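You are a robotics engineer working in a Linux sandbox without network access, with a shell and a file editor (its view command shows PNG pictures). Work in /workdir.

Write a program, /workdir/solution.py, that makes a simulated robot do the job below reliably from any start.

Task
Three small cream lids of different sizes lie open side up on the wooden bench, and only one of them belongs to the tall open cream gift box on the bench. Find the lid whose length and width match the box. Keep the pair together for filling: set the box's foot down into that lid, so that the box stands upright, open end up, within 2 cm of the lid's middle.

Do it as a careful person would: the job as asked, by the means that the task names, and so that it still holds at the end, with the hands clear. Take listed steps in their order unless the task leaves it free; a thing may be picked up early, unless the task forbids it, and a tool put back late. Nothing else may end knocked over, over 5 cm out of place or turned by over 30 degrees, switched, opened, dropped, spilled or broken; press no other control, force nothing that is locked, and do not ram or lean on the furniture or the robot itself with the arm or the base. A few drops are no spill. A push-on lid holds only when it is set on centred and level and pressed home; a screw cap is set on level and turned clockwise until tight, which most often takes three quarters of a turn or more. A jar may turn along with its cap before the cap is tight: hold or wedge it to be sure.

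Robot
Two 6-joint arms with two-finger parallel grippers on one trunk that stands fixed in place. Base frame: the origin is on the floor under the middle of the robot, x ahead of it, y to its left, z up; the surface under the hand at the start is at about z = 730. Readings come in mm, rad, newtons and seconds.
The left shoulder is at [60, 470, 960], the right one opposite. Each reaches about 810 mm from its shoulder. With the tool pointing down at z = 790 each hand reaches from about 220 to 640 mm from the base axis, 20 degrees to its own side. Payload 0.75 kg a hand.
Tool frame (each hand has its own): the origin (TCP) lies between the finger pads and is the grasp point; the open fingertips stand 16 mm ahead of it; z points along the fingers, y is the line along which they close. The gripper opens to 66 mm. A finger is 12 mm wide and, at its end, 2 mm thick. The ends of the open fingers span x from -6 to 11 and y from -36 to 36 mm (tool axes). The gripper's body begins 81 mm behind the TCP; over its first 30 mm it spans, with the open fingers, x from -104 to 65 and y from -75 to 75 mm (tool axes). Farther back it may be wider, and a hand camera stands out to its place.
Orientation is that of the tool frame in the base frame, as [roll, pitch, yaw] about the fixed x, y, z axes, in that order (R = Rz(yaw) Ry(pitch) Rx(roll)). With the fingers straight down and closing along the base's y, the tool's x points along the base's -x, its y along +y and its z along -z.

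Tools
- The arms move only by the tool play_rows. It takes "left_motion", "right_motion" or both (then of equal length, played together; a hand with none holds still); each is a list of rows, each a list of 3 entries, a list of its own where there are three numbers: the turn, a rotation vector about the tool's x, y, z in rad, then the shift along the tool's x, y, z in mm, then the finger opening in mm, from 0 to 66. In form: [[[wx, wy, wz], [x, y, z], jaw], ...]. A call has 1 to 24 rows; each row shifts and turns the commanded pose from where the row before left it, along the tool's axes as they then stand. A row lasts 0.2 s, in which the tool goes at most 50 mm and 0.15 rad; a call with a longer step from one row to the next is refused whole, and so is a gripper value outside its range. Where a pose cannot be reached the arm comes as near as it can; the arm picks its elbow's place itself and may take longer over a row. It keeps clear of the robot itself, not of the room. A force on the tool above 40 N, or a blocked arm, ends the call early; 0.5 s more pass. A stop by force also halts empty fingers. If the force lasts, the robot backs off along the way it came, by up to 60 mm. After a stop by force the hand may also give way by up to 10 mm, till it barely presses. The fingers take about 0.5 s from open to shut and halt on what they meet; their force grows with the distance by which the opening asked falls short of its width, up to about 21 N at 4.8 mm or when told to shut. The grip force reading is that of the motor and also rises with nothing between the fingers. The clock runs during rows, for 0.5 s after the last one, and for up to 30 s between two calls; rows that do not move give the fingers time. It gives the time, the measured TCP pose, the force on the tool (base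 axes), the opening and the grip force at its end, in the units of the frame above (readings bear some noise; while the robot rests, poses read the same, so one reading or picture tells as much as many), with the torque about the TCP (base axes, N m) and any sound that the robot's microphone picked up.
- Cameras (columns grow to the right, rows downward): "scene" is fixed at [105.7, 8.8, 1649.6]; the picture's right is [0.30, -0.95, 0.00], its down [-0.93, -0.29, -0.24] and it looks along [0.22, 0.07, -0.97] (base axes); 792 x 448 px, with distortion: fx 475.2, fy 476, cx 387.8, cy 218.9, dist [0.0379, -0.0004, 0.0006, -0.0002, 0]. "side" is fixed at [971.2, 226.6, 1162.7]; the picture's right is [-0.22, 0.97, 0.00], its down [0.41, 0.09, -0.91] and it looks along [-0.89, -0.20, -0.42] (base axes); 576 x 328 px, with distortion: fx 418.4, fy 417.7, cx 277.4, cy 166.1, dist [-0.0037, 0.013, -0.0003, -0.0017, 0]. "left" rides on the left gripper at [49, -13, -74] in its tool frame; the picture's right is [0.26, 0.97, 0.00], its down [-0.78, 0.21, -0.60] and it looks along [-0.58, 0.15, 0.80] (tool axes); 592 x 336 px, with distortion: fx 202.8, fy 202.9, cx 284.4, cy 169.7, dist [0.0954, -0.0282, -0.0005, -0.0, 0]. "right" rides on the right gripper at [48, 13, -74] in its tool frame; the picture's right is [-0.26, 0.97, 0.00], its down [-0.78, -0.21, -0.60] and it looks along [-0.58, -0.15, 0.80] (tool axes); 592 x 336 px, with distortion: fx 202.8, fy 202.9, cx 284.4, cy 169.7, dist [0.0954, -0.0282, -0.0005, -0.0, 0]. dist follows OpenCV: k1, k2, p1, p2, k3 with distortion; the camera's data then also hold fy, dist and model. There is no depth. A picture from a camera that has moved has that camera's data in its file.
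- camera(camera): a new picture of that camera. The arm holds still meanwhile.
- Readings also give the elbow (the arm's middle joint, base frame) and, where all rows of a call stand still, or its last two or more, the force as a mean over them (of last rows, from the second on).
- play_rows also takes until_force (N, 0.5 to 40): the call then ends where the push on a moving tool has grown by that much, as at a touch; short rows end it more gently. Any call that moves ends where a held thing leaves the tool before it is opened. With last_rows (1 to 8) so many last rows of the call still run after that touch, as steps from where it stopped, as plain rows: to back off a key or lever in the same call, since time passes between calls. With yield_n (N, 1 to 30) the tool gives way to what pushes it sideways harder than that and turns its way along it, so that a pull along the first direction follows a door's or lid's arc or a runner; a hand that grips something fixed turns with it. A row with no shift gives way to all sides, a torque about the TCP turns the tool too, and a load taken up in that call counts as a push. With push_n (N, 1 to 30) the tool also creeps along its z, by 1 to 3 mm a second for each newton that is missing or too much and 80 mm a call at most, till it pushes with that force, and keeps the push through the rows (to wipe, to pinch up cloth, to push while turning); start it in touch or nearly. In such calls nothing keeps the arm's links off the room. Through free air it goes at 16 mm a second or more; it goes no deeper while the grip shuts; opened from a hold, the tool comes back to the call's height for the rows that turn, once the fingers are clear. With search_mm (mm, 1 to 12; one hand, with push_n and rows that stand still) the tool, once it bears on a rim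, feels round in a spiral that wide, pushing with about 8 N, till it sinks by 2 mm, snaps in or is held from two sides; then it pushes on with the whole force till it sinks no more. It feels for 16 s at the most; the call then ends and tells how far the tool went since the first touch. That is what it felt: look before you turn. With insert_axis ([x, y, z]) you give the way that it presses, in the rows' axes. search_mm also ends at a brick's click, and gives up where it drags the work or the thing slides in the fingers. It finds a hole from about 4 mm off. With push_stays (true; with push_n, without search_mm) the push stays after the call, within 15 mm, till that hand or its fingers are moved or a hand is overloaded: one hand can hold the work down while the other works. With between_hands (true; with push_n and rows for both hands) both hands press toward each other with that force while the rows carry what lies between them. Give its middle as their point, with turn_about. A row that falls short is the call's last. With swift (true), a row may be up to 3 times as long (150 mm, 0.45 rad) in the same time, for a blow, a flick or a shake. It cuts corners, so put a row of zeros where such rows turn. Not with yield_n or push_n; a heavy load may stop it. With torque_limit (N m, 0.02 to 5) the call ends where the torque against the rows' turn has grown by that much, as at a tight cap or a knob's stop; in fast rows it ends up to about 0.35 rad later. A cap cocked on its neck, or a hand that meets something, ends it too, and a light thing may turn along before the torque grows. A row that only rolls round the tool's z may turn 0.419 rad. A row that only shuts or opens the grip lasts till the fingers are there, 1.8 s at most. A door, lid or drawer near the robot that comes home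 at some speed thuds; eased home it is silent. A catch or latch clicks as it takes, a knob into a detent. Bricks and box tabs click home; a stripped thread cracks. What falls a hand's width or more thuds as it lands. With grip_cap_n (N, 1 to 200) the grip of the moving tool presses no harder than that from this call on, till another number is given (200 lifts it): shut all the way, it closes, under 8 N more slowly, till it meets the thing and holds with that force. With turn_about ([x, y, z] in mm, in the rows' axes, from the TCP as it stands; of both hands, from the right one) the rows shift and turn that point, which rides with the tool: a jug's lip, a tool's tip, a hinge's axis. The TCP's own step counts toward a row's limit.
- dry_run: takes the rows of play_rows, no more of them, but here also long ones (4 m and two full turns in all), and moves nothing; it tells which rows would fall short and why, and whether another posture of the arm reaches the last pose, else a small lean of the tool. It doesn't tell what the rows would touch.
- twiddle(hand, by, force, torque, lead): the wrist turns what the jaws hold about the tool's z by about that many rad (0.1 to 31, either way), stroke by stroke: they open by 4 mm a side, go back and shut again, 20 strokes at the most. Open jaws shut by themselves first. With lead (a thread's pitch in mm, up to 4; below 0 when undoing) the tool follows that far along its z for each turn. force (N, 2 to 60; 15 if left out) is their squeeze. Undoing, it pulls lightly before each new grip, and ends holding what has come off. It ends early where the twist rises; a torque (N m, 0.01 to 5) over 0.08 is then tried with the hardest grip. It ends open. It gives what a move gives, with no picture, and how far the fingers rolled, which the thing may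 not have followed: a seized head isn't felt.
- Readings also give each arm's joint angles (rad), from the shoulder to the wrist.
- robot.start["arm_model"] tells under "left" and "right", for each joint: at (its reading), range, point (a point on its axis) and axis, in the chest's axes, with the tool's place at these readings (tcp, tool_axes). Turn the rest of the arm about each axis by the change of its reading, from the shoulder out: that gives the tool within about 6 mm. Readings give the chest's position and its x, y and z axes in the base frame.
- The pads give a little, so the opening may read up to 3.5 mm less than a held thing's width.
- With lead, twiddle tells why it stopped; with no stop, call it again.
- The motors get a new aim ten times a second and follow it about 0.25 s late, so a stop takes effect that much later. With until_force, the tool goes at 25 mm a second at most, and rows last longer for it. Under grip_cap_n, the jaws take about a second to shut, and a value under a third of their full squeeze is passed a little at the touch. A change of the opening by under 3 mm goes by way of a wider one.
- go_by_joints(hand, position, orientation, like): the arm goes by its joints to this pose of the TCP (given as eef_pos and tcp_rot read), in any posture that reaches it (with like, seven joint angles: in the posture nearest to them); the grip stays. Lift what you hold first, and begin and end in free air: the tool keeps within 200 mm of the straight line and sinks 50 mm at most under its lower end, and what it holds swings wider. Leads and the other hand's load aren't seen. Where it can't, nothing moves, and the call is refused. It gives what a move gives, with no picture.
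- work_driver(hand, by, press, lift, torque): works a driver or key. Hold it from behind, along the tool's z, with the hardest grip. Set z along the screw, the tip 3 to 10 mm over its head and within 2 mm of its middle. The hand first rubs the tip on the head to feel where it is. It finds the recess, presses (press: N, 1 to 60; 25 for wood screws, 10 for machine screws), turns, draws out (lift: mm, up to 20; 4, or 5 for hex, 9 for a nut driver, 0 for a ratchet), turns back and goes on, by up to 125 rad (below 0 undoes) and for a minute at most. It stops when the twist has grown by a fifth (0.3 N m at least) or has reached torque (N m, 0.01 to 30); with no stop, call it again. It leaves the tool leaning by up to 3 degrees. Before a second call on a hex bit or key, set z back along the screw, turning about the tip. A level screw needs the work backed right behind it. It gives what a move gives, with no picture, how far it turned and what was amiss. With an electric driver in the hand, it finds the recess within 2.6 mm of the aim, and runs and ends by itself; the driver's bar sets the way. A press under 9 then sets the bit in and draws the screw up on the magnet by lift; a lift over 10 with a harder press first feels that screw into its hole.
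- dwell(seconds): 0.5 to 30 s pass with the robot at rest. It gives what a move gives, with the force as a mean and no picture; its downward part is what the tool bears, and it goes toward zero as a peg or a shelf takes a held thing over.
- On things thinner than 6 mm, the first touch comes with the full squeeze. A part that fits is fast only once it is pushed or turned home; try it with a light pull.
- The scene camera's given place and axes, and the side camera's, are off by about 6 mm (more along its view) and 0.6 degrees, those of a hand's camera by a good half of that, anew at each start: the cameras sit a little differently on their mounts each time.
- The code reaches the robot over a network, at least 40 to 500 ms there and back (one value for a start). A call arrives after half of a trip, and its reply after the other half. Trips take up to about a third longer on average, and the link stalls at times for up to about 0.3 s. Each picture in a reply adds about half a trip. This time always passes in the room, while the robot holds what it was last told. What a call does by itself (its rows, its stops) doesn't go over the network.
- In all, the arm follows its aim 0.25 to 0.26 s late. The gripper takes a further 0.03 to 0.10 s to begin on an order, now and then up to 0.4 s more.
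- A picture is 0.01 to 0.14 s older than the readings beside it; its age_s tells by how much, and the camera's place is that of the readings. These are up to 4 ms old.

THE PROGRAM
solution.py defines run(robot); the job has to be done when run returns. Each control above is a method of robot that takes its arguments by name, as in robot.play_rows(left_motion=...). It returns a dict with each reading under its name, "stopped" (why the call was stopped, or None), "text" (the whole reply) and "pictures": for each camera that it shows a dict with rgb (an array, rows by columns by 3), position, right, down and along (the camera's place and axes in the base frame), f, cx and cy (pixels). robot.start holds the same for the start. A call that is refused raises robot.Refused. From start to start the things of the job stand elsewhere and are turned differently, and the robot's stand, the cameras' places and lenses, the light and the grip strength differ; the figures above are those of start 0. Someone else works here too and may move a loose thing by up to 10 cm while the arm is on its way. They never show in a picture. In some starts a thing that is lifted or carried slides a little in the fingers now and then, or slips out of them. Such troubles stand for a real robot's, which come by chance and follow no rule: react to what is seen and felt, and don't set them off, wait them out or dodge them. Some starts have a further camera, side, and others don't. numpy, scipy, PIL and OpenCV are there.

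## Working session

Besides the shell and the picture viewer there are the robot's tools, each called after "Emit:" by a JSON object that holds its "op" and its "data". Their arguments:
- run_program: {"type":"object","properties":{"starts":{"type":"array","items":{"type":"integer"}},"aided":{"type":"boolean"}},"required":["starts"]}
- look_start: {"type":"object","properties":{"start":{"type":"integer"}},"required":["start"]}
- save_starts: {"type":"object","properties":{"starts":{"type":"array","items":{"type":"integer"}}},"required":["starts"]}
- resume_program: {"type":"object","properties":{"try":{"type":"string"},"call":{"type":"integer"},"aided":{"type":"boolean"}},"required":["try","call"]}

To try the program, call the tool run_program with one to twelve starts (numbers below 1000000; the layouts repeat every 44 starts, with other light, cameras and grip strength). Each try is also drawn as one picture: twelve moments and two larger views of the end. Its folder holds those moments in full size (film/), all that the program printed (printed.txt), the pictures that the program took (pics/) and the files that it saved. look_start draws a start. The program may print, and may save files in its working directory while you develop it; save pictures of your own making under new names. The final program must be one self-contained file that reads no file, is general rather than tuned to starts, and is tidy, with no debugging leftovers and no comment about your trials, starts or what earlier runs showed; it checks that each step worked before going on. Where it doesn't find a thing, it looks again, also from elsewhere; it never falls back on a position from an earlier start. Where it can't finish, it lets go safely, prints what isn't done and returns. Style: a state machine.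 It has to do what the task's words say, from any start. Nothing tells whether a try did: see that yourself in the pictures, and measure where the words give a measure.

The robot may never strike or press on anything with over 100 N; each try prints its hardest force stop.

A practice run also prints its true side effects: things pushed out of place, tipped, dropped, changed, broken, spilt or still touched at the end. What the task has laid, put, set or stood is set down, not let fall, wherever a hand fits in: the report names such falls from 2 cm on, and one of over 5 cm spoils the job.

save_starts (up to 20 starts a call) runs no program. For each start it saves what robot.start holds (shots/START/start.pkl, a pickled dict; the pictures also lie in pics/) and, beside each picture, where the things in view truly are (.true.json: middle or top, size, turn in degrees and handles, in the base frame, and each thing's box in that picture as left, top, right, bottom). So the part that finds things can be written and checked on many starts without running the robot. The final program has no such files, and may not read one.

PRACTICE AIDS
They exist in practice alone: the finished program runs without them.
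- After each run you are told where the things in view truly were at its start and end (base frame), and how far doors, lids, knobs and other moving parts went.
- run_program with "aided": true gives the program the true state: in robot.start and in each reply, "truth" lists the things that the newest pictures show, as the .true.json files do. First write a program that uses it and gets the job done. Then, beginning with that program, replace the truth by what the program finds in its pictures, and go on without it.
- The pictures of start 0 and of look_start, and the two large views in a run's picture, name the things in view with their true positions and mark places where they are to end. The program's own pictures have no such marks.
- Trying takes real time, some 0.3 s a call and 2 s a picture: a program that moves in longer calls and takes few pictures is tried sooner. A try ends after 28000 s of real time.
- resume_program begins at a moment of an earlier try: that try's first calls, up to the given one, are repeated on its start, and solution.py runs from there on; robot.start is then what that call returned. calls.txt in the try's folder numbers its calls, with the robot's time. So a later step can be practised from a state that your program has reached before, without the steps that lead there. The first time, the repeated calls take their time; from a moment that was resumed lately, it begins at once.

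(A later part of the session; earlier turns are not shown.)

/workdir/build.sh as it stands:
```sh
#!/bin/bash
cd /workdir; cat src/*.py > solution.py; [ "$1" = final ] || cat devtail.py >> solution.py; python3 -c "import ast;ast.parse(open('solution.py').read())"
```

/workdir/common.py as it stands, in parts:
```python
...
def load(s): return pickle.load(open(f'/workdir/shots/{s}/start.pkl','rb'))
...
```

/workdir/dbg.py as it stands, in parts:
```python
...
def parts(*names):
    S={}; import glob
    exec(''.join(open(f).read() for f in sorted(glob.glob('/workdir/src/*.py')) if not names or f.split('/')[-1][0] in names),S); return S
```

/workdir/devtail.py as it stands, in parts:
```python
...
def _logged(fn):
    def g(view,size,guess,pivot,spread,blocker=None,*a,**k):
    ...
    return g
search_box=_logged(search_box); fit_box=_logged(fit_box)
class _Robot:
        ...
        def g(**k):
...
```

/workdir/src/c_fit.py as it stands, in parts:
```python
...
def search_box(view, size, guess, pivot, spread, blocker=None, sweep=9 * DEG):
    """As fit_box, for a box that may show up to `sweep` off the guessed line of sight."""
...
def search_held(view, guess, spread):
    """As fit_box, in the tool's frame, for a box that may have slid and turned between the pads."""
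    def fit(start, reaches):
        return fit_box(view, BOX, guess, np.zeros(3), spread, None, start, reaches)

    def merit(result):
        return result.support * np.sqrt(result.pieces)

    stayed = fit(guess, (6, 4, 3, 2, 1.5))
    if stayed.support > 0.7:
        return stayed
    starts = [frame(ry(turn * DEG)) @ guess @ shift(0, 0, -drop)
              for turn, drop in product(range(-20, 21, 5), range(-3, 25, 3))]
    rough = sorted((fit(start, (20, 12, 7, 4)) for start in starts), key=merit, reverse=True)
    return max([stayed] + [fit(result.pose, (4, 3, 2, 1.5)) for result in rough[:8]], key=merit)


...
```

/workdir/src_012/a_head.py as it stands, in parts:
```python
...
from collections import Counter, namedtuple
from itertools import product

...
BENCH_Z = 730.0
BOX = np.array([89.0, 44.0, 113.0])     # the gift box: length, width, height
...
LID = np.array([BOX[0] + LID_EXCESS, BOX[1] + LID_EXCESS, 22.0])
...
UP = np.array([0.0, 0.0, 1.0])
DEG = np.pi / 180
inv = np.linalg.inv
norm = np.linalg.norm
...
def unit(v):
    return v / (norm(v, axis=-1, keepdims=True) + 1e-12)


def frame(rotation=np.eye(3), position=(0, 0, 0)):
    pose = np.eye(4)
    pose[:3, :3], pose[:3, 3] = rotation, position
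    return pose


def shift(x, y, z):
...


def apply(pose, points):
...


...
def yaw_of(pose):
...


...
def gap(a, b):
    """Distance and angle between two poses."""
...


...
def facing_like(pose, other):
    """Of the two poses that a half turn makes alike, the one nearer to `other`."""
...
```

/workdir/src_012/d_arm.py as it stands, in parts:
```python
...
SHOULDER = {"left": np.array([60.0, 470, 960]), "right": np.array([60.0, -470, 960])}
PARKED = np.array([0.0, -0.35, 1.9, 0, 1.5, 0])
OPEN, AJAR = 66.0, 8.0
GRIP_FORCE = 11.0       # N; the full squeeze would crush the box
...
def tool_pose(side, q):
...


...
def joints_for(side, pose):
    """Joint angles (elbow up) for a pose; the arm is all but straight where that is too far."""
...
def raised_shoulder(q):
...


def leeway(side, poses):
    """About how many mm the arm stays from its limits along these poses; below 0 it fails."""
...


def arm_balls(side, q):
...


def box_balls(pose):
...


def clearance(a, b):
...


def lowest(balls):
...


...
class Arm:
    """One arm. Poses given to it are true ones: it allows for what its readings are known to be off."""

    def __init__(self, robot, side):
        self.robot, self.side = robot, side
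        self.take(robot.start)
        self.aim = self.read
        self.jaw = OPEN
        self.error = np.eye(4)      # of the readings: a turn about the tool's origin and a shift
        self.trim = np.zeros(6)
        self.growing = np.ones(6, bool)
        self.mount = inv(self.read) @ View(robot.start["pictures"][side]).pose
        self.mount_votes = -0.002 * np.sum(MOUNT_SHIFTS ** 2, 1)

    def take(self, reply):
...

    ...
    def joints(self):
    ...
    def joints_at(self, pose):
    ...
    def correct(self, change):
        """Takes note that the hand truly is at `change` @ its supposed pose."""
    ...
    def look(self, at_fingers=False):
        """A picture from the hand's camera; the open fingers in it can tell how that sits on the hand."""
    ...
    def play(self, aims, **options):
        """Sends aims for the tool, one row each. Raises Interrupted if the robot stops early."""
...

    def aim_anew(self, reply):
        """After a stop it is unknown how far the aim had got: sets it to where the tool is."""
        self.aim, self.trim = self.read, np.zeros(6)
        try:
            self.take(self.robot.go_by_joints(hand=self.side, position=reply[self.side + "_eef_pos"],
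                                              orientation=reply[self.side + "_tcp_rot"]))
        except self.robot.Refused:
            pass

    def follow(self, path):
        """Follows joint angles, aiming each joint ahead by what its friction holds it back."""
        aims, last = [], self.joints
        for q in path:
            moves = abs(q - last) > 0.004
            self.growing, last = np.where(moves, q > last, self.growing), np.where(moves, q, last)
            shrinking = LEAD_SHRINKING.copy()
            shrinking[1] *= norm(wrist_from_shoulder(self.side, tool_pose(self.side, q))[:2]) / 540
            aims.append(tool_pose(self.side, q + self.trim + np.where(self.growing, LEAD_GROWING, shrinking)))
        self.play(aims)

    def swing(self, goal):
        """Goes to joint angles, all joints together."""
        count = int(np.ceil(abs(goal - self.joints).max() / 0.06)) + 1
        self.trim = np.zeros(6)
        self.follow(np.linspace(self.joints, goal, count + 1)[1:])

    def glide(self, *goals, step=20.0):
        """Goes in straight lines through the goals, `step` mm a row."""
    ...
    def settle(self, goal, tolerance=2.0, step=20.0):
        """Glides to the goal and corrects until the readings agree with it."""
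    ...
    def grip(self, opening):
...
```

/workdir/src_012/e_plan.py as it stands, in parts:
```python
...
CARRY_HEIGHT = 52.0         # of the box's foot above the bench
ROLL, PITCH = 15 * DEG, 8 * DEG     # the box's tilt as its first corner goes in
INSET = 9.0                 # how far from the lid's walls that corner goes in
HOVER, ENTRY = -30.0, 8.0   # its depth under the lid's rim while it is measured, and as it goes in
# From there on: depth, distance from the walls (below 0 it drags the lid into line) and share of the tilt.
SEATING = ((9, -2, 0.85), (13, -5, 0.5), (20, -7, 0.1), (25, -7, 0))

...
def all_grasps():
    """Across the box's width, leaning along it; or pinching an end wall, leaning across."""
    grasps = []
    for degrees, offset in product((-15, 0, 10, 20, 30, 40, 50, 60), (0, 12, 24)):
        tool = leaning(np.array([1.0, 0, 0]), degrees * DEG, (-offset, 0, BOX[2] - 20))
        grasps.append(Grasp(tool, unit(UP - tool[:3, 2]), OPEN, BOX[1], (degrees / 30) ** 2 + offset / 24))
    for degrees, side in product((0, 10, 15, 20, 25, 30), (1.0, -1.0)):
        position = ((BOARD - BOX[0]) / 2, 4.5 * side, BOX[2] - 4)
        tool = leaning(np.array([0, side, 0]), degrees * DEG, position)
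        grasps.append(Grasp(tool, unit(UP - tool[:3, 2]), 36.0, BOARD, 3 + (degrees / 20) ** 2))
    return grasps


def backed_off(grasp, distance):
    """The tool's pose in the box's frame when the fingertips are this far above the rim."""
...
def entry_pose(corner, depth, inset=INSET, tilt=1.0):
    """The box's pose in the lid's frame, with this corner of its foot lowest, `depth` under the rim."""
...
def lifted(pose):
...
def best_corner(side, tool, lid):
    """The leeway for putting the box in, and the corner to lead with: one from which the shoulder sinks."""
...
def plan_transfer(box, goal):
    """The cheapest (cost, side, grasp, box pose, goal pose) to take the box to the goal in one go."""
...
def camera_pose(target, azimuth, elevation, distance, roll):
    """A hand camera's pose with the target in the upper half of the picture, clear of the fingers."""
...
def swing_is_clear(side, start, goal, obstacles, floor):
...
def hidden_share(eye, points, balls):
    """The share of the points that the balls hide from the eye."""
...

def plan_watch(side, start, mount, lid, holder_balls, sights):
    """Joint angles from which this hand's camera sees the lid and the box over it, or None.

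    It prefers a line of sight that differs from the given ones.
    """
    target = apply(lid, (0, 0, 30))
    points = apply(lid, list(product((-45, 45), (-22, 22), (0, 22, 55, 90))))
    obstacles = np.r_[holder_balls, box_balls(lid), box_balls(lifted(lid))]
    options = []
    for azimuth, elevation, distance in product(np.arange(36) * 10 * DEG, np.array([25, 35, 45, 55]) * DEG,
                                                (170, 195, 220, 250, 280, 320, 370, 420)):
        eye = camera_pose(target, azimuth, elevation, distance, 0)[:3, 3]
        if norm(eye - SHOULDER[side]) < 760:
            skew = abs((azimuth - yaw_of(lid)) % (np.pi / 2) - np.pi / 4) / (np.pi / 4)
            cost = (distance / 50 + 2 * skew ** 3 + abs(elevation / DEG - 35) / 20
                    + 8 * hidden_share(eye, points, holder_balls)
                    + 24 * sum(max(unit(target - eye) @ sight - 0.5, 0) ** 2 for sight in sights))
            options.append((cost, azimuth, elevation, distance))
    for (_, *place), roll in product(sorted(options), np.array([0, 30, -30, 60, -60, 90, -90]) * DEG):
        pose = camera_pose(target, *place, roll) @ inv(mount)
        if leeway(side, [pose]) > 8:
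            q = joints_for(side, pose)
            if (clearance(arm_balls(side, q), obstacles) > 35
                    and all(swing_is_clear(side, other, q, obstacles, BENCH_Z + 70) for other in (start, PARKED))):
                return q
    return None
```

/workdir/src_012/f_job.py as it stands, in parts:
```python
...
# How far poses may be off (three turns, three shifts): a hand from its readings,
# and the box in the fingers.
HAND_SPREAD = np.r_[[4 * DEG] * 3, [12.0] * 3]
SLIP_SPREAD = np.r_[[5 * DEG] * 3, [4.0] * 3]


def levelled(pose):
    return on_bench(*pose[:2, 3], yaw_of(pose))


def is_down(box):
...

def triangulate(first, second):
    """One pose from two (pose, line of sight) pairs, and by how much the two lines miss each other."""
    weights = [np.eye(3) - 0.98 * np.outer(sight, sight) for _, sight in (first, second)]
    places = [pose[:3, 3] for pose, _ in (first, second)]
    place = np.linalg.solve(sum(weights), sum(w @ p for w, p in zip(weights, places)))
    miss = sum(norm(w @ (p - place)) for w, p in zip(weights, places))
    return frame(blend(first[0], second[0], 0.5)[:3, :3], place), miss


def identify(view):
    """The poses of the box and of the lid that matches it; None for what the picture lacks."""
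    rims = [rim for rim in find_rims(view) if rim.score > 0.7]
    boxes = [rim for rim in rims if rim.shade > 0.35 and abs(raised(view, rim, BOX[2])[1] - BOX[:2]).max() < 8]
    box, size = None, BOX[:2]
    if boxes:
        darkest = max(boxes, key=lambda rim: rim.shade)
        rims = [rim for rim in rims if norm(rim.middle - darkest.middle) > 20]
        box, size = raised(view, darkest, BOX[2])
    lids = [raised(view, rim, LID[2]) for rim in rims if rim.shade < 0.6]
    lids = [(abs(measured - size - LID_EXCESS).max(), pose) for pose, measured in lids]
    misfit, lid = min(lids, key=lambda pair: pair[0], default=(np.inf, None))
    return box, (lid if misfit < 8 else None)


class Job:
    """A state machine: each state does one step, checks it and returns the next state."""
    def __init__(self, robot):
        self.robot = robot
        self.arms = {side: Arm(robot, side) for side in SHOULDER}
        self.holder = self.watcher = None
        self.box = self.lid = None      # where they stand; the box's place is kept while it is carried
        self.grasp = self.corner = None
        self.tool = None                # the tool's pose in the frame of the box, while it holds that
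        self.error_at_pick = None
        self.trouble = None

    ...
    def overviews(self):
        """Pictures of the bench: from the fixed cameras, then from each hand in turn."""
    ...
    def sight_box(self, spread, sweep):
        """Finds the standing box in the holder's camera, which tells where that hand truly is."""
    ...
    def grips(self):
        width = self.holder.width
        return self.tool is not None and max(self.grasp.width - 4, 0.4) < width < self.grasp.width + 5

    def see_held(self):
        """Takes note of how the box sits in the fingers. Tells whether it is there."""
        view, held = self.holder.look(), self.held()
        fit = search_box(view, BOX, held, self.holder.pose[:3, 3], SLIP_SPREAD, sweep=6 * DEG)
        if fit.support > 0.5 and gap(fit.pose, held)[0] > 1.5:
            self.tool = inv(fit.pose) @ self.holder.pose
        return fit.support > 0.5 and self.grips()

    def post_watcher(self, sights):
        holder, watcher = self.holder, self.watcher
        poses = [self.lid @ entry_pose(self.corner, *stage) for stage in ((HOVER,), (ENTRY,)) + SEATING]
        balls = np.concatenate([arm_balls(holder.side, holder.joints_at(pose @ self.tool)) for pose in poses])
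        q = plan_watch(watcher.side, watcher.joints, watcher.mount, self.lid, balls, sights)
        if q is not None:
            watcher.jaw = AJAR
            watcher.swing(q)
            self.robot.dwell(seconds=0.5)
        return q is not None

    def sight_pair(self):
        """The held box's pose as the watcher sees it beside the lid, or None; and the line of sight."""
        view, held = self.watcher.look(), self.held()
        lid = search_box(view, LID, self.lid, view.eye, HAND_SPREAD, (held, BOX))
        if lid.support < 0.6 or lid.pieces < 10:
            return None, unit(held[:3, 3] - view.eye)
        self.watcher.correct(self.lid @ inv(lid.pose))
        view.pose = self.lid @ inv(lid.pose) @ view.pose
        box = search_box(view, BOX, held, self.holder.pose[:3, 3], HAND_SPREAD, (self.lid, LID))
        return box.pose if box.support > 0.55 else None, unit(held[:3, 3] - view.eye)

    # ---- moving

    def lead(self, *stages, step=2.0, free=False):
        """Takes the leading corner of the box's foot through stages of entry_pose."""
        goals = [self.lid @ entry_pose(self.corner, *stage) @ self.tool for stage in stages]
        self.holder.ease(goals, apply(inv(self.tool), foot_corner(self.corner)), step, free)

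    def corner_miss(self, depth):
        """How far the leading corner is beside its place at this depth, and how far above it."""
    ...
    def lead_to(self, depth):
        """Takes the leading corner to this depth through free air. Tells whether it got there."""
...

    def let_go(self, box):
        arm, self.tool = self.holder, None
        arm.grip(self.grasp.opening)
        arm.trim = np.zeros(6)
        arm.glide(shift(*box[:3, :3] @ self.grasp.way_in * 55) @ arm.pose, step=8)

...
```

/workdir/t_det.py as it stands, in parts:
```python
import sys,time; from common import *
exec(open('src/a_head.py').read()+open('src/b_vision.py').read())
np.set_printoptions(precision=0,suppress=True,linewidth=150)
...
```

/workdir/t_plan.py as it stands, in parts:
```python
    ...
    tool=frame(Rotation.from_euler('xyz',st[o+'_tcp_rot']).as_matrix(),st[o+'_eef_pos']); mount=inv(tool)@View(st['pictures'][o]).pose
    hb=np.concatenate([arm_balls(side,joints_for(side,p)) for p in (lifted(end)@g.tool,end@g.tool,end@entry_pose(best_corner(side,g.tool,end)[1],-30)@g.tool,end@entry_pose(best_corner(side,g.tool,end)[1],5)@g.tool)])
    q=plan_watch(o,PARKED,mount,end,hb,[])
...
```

View /workdir/v/a.png

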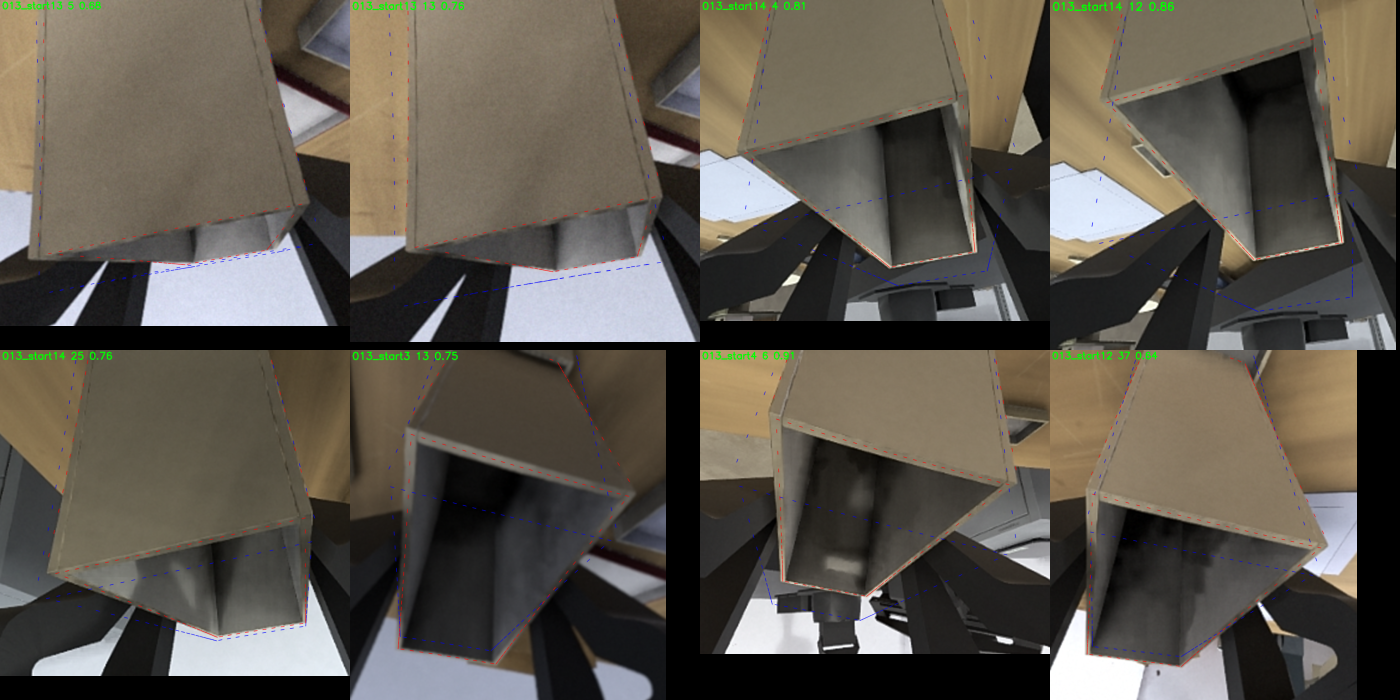

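```bash
cd /workdir && python3 - <<'E'
def sub(p,pairs):
    s=open(p).read()
    for a,b in pairs:
        assert s.count(a)==1,(p,a,s.count(a))
        s=s.replace(a,b)
    open(p,'w').write(s)
def between(p,a,b,new):
    s=open(p).read(); i=s.index(a); j=s.index(b,i) if b else len(s); open(p,'w').write(s[:i]+new+s[j:])
import pickle; 
open('edit.py','w').write('''def sub(p,pairs):
    s=open(p).read()
    for a,b in pairs:
        assert s.count(a)==1,(p,a,s.count(a))
        s=s.replace(a,b)
    open(p,'w').write(s)
def between(p,a,b,new):
    s=open(p).read(); i=s.index(a); j=s.index(b,i) if b else len(s); open(p,'w').write(s[:i]+new+s[j:])
''')
sub('src/a_head.py',[("from itertools","from contextlib import suppress\nfrom itertools")])
sub('src/c_fit.py',[("stayed.support > 0.7","stayed.support > 0.68")])
p='src/d_arm.py'
sub(p,[("def __init__(self, robot, side):\n        self.robot, self.side = robot, side","def __init__(self, robot, side, both):\n        self.robot, self.side, self.both = robot, side, both"),
("OPEN, AJAR","STRAIGHT = 0.65          # with the elbow bent less, friction can read as a great force along the arm\nOPEN, AJAR"),
("def follow(self, path):","def follow(self, path, tries=4):"),
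("        self.play(aims)\n","""        try:
            self.play(aims)
        except Interrupted as stop:
            if tries == 1 or "force" not in str(stop) or self.joints[2] > STRAIGHT:
                raise
            self.follow(path[np.argmin(norm(path - self.joints, axis=1)):], tries - 1)
""")])
between(p,"    def aim_anew","    def follow",'''    def aim_anew(self, reply):
        """After a stop it is unknown where the aims are: sets both to where the tools are."""
        for side in self.both:
            with suppress(self.robot.Refused):
                reply = self.robot.go_by_joints(hand=side, position=reply[side + "_eef_pos"],
                                                orientation=reply[side + "_tcp_rot"],
                                                like=reply[side + "_joint angles"])
        for arm in self.both.values():
            arm.take(reply)
            arm.aim, arm.trim = arm.read, np.zeros(6)

''')
p='src/e_plan.py'
sub(p,[("15 * DEG, 8 * DEG ","19 * DEG, 11 * DEG "),("INSET = 9.0 ","INSET = 10.0"),("-30.0, 8.0","-30.0, 7.5"),
("((9, -2, 0.85), (13, -5, 0.5), (20, -7, 0.1), (25, -7, 0))","((8, -2, 0.95), (9, -6, 0.6), (13, -9, 0.25), (20, -10, 0.05), (25, -10, 0))"),
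("product((0, 10, 15, 20, 25, 30), (1.0, -1.0))","product((10, 15, 20, 25, 30), (1.0, -1.0))"),
("4.5 * side, BOX[2] - 4)","6.5 * side, BOX[2] - min(26 - 0.6 * degrees, 14))")])
between(p,"def plan_watch",None,'''def plan_watch(side, start, mount, lid, holder_balls, sights):
    """Joint angles and an opening with which a hand's camera sees the lid and the box over it, or None.

    It prefers a line of sight that differs from the given ones. The box shows between the open
    fingers, or, with the camera on its side, above the shut ones.
    """
    target = apply(lid, (0, 0, 30))
    points = apply(lid, list(product((-45, 45), (-22, 22), (0, 22, 55, 90))))
    obstacles = np.r_[holder_balls, box_balls(lid), box_balls(lifted(lid))]
    options = []
    for place in product(np.arange(36) * 10 * DEG, np.array([25, 35, 45, 55]) * DEG,
                         (170, 195, 220, 250, 280, 320, 370, 420)):
        azimuth, elevation, distance = place
        eye = camera_pose(target, *place, 0)[:3, 3]
        if norm(eye - SHOULDER[side]) < 760:
            skew = abs((azimuth - yaw_of(lid)) % (np.pi / 2) - np.pi / 4) / (np.pi / 4)
            cost = (distance / 50 + 2 * skew ** 3 + abs(elevation / DEG - 35) / 20
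                    + 8 * hidden_share(eye, points, holder_balls)
                    + 24 * sum(max(unit(target - eye) @ sight - 0.5, 0) ** 2 for sight in sights))
            options += [(cost + 0.4 * (roll != 0), place, roll) for roll in (0, 15, -15, 80, -80, 110, -110)]
    for _, place, roll in sorted(options):
        pose = camera_pose(target, *place, roll * DEG) @ inv(mount)
        q = joints_for(side, pose)
        if (q[2] > STRAIGHT and leeway(side, [pose]) > 8 and clearance(arm_balls(side, q), obstacles) > 35
                and all(swing_is_clear(side, other, q, obstacles, BENCH_Z + 70) for other in (start, PARKED))):
            return q, (OPEN if abs(roll) < 45 else AJAR)
    return None
''')
p='src/f_job.py'
between(p,"SLIP_SPREAD =","\n\ndef levelled","SLIP_SPREAD = np.array([2.5 * DEG, 12 * DEG, 2.5 * DEG, 10, 2, 10])\n")
sub(p,[("# and the box in the fingers.","# and the box between the pads (in the tool's axes).")])
between(p,"def triangulate","def identify",'''def triangulate(*sightings):
    """The point where lines of sight (point, direction) meet, and by how much they miss it."""
    weighted = [(np.eye(3) - 0.98 * np.outer(sight, sight), point) for point, sight in sightings]
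    place = np.linalg.solve(sum(w for w, _ in weighted), sum(w @ point for w, point in weighted))
    return place, sum(norm(w @ (point - place)) for w, point in weighted)


''')
sub(p,[("        self.arms = {side: Arm(robot, side) for side in SHOULDER}\n","        self.arms = {}\n        self.arms.update({side: Arm(robot, side, self.arms) for side in SHOULDER})\n"),
("        self.error_at_pick = None\n","        self.home = None                # where the box stood on the bench, and the holder's error there\n        self.engaged = False            # whether the holder's fingers may be round the box\n        self.seated = False\n")])
between(p,"    def see_held","    # ---- moving",'''    def see_held(self):
        """Takes note of how the box sits in the fingers. Tells whether it is there."""
        view = self.holder.look()
        view.pose = inv(self.holder.pose) @ view.pose
        fit = search_held(view, inv(self.tool), SLIP_SPREAD)
        if fit.support > 0.5 and gap(fit.pose, inv(self.tool))[0] > 1.5:
            self.tool = inv(fit.pose)
        self.holder.take(self.robot.dwell(seconds=0.5))
        return fit.support > 0.5 and self.grips()

    def post_watcher(self, sights):
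        holder, watcher = self.holder, self.watcher
        poses = [self.lid @ entry_pose(self.corner, *stage) for stage in ((HOVER,), (ENTRY,)) + SEATING]
        balls = np.concatenate([arm_balls(holder.side, holder.joints_at(pose @ self.tool)) for pose in poses])
        post = plan_watch(watcher.side, watcher.joints, watcher.mount, self.lid, balls, sights)
        if post is not None:
            q, watcher.jaw = post
            watcher.swing(q)
        return post is not None

    def sight_pair(self, spread):
        """The held box as the watcher sees it beside the lid, or None; and the line of sight."""
        view, held = self.watcher.look(), self.held()
        lid = search_box(view, LID, self.lid, view.eye, HAND_SPREAD, (held, BOX))
        if lid.support < 0.6 or lid.pieces < 10:
            return None, unit(held[:3, 3] - view.eye)
        self.watcher.correct(self.lid @ inv(lid.pose))
        view.pose = self.lid @ inv(lid.pose) @ view.pose
        box = search_box(view, BOX, held, self.holder.pose[:3, 3], spread, (self.lid, LID))
        return box if box.support > 0.55 else None, unit(held[:3, 3] - view.eye)

''')
between(p,"    def let_go",None,'''    def let_go(self):
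        """Opens the fingers and draws them off the box."""
        arm, box = self.holder, self.box if self.tool is None else self.held()
        self.tool, arm.trim = None, np.zeros(6)
        arm.grip(self.grasp.opening)
        arm.glide(shift(*box[:3, :3] @ self.grasp.way_in * 55) @ arm.pose, step=8)
        self.engaged = False

    def park(self):
        if self.engaged:
            self.let_go()
        for arm in (self.watcher, *self.arms.values()):
            if arm is not None and abs(arm.joints - PARKED).max() > 0.1:
                if arm is self.holder:
                    arm.swing(raised_shoulder(arm.joints))
                arm.swing(PARKED)

    # ---- states

    def survey(self):
        """Finds the box and the lid that matches it, with the arms out of the way."""
        self.seated = False
        self.park()
        box = lid = None
        for view in self.overviews():
            box, lid = (new if old is None else old for old, new in zip((box, lid), identify(view)))
            if box is not None and lid is not None:
                self.box, self.lid = box, lid
                return self.plan
            if box is not None and self.home is not None and gap(box, self.lid)[0] < 35:
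                self.box = self.lid = facing_like(box, self.lid)    # it stands on the lid and hides that
                return self.approach
        self.trouble = f"the {'box' if box is None else 'matching lid'} was not found"
        return self.survey

    def plan(self):
        _, side, grasp, box, lid = plan_transfer(self.box, self.lid)
        if side is None:
            self.trouble = "no hand can take the box to the lid"
            return self.survey
        self.grasp, self.box, self.lid, self.home = grasp, box, lid, None
        self.holder, self.watcher = self.arms[side], self.arms["left" if side == "right" else "right"]
        self.holder.error = self.watcher.error = np.eye(4)
        return self.approach

    def approach(self):
        """Brings the open fingers down round the box, sighting it at each stage."""
        arm, grasp = self.holder, self.grasp
        above = arm.joints_at(self.box @ backed_off(grasp, 45))
        arm.jaw = OPEN
        arm.swing(raised_shoulder(above))
        arm.swing(above)
        seen = self.sight_box(HAND_SPREAD, 11 * DEG)
        arm.jaw, self.engaged = grasp.opening, seen
        for pose in (backed_off(grasp, 20), backed_off(grasp, 6), grasp.tool):
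            if seen:
                arm.settle(self.box @ pose, step=10)
                seen = self.sight_box(HAND_SPREAD / 2, 5 * DEG)
        if not seen:
            self.trouble = "the box was not where it had been seen"
            return self.survey
        return self.pick

    def pick(self):
        arm = self.holder
        arm.settle(self.box @ self.grasp.tool, step=8)
        arm.grip(0)
        self.tool, self.home = inv(self.box) @ arm.pose, self.home or (self.box, arm.error)
        if self.grips():
            arm.settle(lifted(arm.pose), tolerance=6, step=10)
            if self.see_held():
                return self.carry
        self.trouble = "the box was not gripped"
        return self.put_back

    def carry(self):
        arm = self.holder
        arm.glide(lifted(levelled(self.held())) @ self.tool, lifted(self.lid) @ self.tool, step=15)
        return self.tilt if self.see_held() else self.lost

    def tilt(self):
        """Hangs the box over the lid with one corner of its foot lowest."""
        room, self.corner = best_corner(self.holder.side, self.tool, self.lid)
        if room < 0:
            self.trouble = "the lid is out of reach with this grip"
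            return self.put_back
        self.holder.glide(self.lid @ entry_pose(self.corner, HOVER - 8) @ self.tool, step=10)
        self.lead((HOVER,), step=3.0, free=True)
        return self.measure

    def measure(self):
        """Finds where the box hangs over the lid, from two directions: one tells the distance poorly."""
        sights, earlier, spread = [], None, HAND_SPREAD
        while len(sights) < (2 if earlier is None else 4) and self.post_watcher(sights):
            if not self.see_held():
                return self.lost
            fit, sight = self.sight_pair(spread)
            sights.append(sight)
            if fit is None:
                continue
            if earlier is not None:
                place, miss = triangulate((self.held()[:3, 3], earlier), (fit.pose[:3, 3], sight))
                if miss < 4:
                    self.holder.correct(frame(fit.pose[:3, :3], place) @ inv(self.held()))
                    return self.enter
            self.holder.correct(fit.pose @ inv(self.held()))
            earlier, spread = sight, np.r_[np.sqrt(np.diag(fit.covariance)[:3]) + 0.4 * DEG, spread[3:]]
        if earlier is not None:
            return self.enter
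        self.trouble = "the lid was not where it had been seen"
        return self.put_back

    def enter(self):
        """Lowers the leading corner into the lid."""
        if self.lead_to(-10) and self.see_held() and self.lead_to(ENTRY):
            return self.seat
        self.trouble = "the box's foot did not get into the lid"
        return self.lift_out

    def seat(self):
        """Slides that corner into the lid's corner, then rights the box and lowers it."""
        self.lead(*SEATING)
        if self.see_held() and is_down(self.held()):
            return self.release
        self.trouble = "the box did not go down into the lid"
        return self.lift_out

    def release(self):
        self.box, self.lid, self.seated = self.held(), levelled(self.held()), True
        self.let_go()
        view = self.holder.look()
        fit = search_box(view, BOX, self.box, apply(self.box, BOX[2] * UP), HAND_SPREAD / 2, sweep=5 * DEG)
        if fit.support > 0.5 and not is_down(fit.pose):
            self.trouble = "the box did not stay upright in the lid"
            return self.survey
        return self.verify

    def verify(self):
        """With the hands clear: the box must be where it was put, and its lid nowhere else."""
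        self.park()
        for view in self.overviews():
            box, lid = identify(view)
            if lid is not None and gap(lid, self.lid)[0] > 35:
                break
            if box is not None and gap(box, self.lid)[0] < 35:
                self.trouble = None
                return None
        self.trouble = "the box was not seen standing in the lid"
        return self.survey

    def lift_out(self):
        """Lifts the box clear of the lid for another go."""
        arm = self.holder
        if not self.grips():
            return self.lost
        arm.trim = np.zeros(6)
        arm.glide(shift(0, 0, BENCH_Z + CARRY_HEIGHT - self.held()[2, 3]) @ arm.pose, step=6)
        return self.tilt if self.see_held() else self.lost

    def lost(self):
        self.trouble = "the box slipped in the fingers"
        return self.put_back

    def put_back(self):
        """Stands the box, if it is in the fingers, where it came from."""
        arm = self.holder
        if self.grips():
            self.watcher.swing(PARKED)
            self.box, arm.error = self.home
            arm.glide(lifted(levelled(self.held())) @ self.tool, lifted(self.box) @ self.tool, step=15)
            self.see_held()
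            arm.settle(shift(0, 0, 8) @ self.box @ self.tool, step=8)
            arm.glide(shift(0, 0, -3) @ self.box @ self.tool, step=3)
        return self.survey

    def recover(self):
        """After the robot has stopped a move."""
        return self.verify if self.seated else self.lift_out if self.grips() else self.survey

    def give_up(self):
        self.put_back()
        self.park()


def run(robot):
    job = Job(robot)
    state, visits = job.survey, Counter()
    while state:
        visits[state] += 1
        if visits[state] > 6:
            state = job.give_up
        try:
            state = state()
        except (Interrupted, robot.Refused) as stop:
            job.trouble, state = str(stop), None if state == job.give_up else job.recover
    print("Done: the box stands in its lid." if job.trouble is None else f"Not done: {job.trouble}.")
''')
sub(p,[("""        width = self.holder.width
        return self.tool is not None and max(self.grasp.width - 4, 0.4) < width < self.grasp.width + 5""","""        return self.tool is not None and max(self.grasp.width - 4, 0.4) < self.holder.width < self.grasp.width + 5""")])
sub('devtail.py',[("search_box=_logged(search_box);","_sh=search_held\ndef search_held(v,size,g,pv,sp,bl=None): return _sh(v,g,sp)\n_sh2=_logged(search_held)\nsearch_held=lambda v,g,sp:_sh2(v,BOX,g,np.zeros(3),sp)\nsearch_box=_logged(search_box);")])
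s=open('t_plan.py').read()
i=s.index("    hb=np.conc")
s=s[:i]+'''    room,c=best_corner(side,g.tool,end)
    hb=np.concatenate([arm_balls(side,joints_for(side,end@entry_pose(c,*stg)@g.tool)) for stg in ((HOVER,),(ENTRY,))+SEATING])
    q=PARKED; sights=[]; out=''
    for k in range(2):
        r=plan_watch(o,q,mount,end,hb,sights)
        if r is None: out+=' None'; break
        q=r[0]; eye=(tool_pose(o,q)@mount)[:3,3]; sights.append(unit(apply(end,(0,0,45))-eye)); out+=f' {norm(eye-end[:3,3]):.0f}{"o" if r[1]>30 else "s"}'
    if len(sights)==2: out+=f' ang {np.arccos(sights[0]@sights[1])/DEG:.0f}'
    print(s,f'{time.time()-t:.0f}s',side[0],'pinch' if g.width<5 else 'wide',round(np.arccos(-g.tool[2,2])/DEG),round(g.tool[0,3]),'lee',round(leeway(side,[start@g.tool])),round(leeway(side,[end@g.tool])),'cor',round(room),out)
'''
open('t_plan.py','w').write(s)
E
./build.sh; python3 t_plan.py | paste - - | column -t -s$'\t'
```

```text
bash: column: command not found
```

```bash
cd /workdir && python3 t_plan.py
```

```text
0 2s r wide 30 0 lee 63 44 cor 55  234o 338o ang 54
1 2s l wide 20 0 lee 93 43 cor 39  264o 268s ang 37
2 1s l wide 30 -24 lee 46 32 cor 39  242s 298s ang 48
3 2s l wide 20 0 lee 62 51 cor 51  234o 342o ang 54
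4 1s l wide 30 0 lee 51 31 cor 42  234o 338o ang 54
5 0s r pinch 20 -44 lee 45 63 cor 68  268s 388s ang 58
6 1s r pinch 30 -44 lee 41 50 cor 57  298s 334s ang 53
7 1s r pinch 30 -44 lee 29 61 cor 75  268s 298s ang 50
8 1s r pinch 30 -44 lee 73 44 cor 27  268s 298s ang 42
9 1s r pinch 30 -44 lee 52 38 cor 31  338s 434o ang 53
10 1s l wide 30 -24 lee 23 31 cor 30  268s 388o ang 50
11 1s r pinch 30 -44 lee 47 39 cor 55  268s 334o ang 45
12 1s l wide 20 0 lee 67 46 cor 60  298o 264o ang 37
13 1s r wide 30 -24 lee 60 45 cor 46  294o 334o ang 37
14 1s r wide 30 0 lee 65 40 cor 54  338s 384o ang 45
15 1s r pinch 20 -44 lee 53 52 cor 65  234o 298s ang 29
16 1s r wide 50 0 lee 29 18 cor 34  298s 338s ang 34
17 1s r pinch 20 -44 lee 55 59 cor 73  268s 388o ang 58
18 1s r pinch 30 -44 lee 43 90 cor 59  234o 268s ang 29
19 1s r wide 40 0 lee 29 51 cor 49  234o 338o ang 37
20 2s r pinch 30 -44 lee 53 72 cor 57  234o 294o ang 37
21 1s r wide 30 0 lee 41 66 cor 71  298s 384o ang 45
22 1s r wide 30 -24 lee 85 37 cor 43  234o 338o ang 54
23 1s r pinch 30 -44 lee 72 18 cor 27  264o 298s ang 37
24 1s l wide 30 -12 lee 34 41 cor 41  268s 388o ang 42
25 1s l pinch 30 -44 lee 88 22 cor 30  264o 268s ang 37
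26 1s l wide 10 0 lee 75 63 cor 74  268s 268s ang 17
27 1s l wide 30 -24 lee 57 42 cor 53  234o 272s ang 39
28 1s r wide 10 0 lee 41 79 cor 70  268s 388o ang 42
29 1s r pinch 30 -44 lee 59 47 cor 52  298s 384s ang 45
30 1s l wide 30 0 lee 36 34 cor 40  234o 268s ang 37
31 1s r pinch 30 -44 lee 51 49 cor 54  264o 298s ang 37
```

```bash
cd /workdir && python3 - <<'E'
import pickle,glob,numpy as np,dbg
S=dbg.parts(); globals().update(S)
rows=[]
for run in sorted(glob.glob('runs/01[123]*')):
    L=[l for l in pickle.load(open(f'{run}/log.pkl','rb')) if 'reply' in l and 'left_eef_pos' in l['reply']]
    rd=lambda r,s: frame(Rotation.from_euler('xyz',r[s+'_tcp_rot']).as_matrix(),r[s+'_eef_pos'])
    for a,b in zip(L,L[1:]):
        if b['kind']!='play_rows': continue
        side='left' if 'left_motion' in b['args'] else 'right'
        q0,q1=joints_for(side,rd(a['reply'],side)),joints_for(side,rd(b['reply'],side))
        if q0[2]<0.66 and (q1[2]>q0[2]+0.03 or b['reply']['stopped']): rows.append((round(q0[2],2),run[5:].replace('_start','/'),'STOP' if b['reply']['stopped'] else ''))
print(sorted(rows))
E
```

```text
[(np.float64(0.29), '011/9', ''), (np.float64(0.32), '011/7', ''), (np.float64(0.32), '013/13', ''), (np.float64(0.33), '011/9', ''), (np.float64(0.33), '013/8', 'STOP'), (np.float64(0.34), '011/7', ''), (np.float64(0.34), '013/8', 'STOP'), (np.float64(0.35), '013/2', ''), (np.float64(0.36), '011/7', ''), (np.float64(0.36), '013/13', ''), (np.float64(0.37), '011/7', ''), (np.float64(0.37), '012/7', ''), (np.float64(0.37), '012/9', ''), (np.float64(0.37), '013/8', 'STOP'), (np.float64(0.4), '011/9', ''), (np.float64(0.4), '013/12', 'STOP'), (np.float64(0.41), '012/10', ''), (np.float64(0.42), '013/8', 'STOP'), (np.float64(0.43), '011/10', ''), (np.float64(0.44),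 '013/12', 'STOP'), (np.float64(0.48), '013/8', ''), (np.float64(0.5), '013/12', ''), (np.float64(0.5), '013/14', ''), (np.float64(0.54), '011/9', ''), (np.float64(0.54), '013/2', ''), (np.float64(0.55), '011/10', ''), (np.float64(0.55), '012/9', ''), (np.float64(0.55), '013/4', ''), (np.float64(0.56), '011/7', ''), (np.float64(0.56), '011/7', ''), (np.float64(0.56), '012/7', ''), (np.float64(0.58), '013/11', ''), (np.float64(0.59), '013/4', ''), (np.float64(0.6), '011/5', ''), (np.float64(0.6), '011/5', ''), (np.float64(0.6), '012/5', ''), (np.float64(0.61), '011/5', ''), (np.float64(0.61), '011/5', ''), (np.float64(0.61), '013/12', ''), (np.float64(0.62), '013/4', ''), (np.float64(0.63), '011/7', ''), (np.float64(0.63), '011/7', ''), (np.float64(0.63), '012/7', ''), (np.float64(0.64), '012/10', ''), (np.float64(0.65), '011/7', ''), (np.float64(0.66), '011/10', ''), (np.float64(0.66), '011/10', '')]
```

```bash
cd /workdir && python3 - <<'E'
from edit import *
sub('src/e_plan.py',[("q[2] > STRAIGHT and leeway(side, [pose]) > 8 and","leeway(side, [pose]) > 20 and")])
E
./build.sh; python3 t_plan.py | awk '{printf "%s:%s/%s/%s ",$1,$12,$13,$15}'; echo; cat > sm.sh <<'E'
#!/bin/bash
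# compact summary of runs: sm.sh 012
for d in /workdir/runs/$1*; do echo "== $(basename $d) $(grep -m1 'plan [lr]' $d/out.txt | cut -c9-36) $(grep 'in hand' $d/out.txt | tail -1 | cut -c4-62)"; grep -E "ERR|triangulate|  seat |STOPPED|HEARD|False|STATE.* [a-z]{3} " $d/out.txt | cut -c4-120 | sed 's/ call [0-9]*//' | tr -s ' ' | awk '/^triang/{t=t" m"$3"/"$5; next} {print $0 t; t=""}'; done
E
```

```text
0:234o/338o/54 1:264o/268s/37 2:242s/298s/48 3:234o/342o/54 4:234o/338o/54 5:268s/388s/58 6:234o/338s/29 7:268s/392s/48 8:268s/388o/58 9:298s/298s/0 10:268s/388o/50 11:264o/338o/29 12:298o/264o/37 13:294o/334o/37 14:338s/384o/45 15:234o/298s/37 16:298s/338s/34 17:268s/388o/58 18:234o/268s/29 19:234o/338o/46 20:234o/294o/37 21:298s/384o/45 22:234o/338o/54 23:264o/298s/37 24:268s/388o/42 25:264o/268s/37 26:268s/268s/17 27:234o/272s/39 28:268s/388o/42 29:298s/338s/42 30:234o/268s/37 31:264o/298s/37 
```

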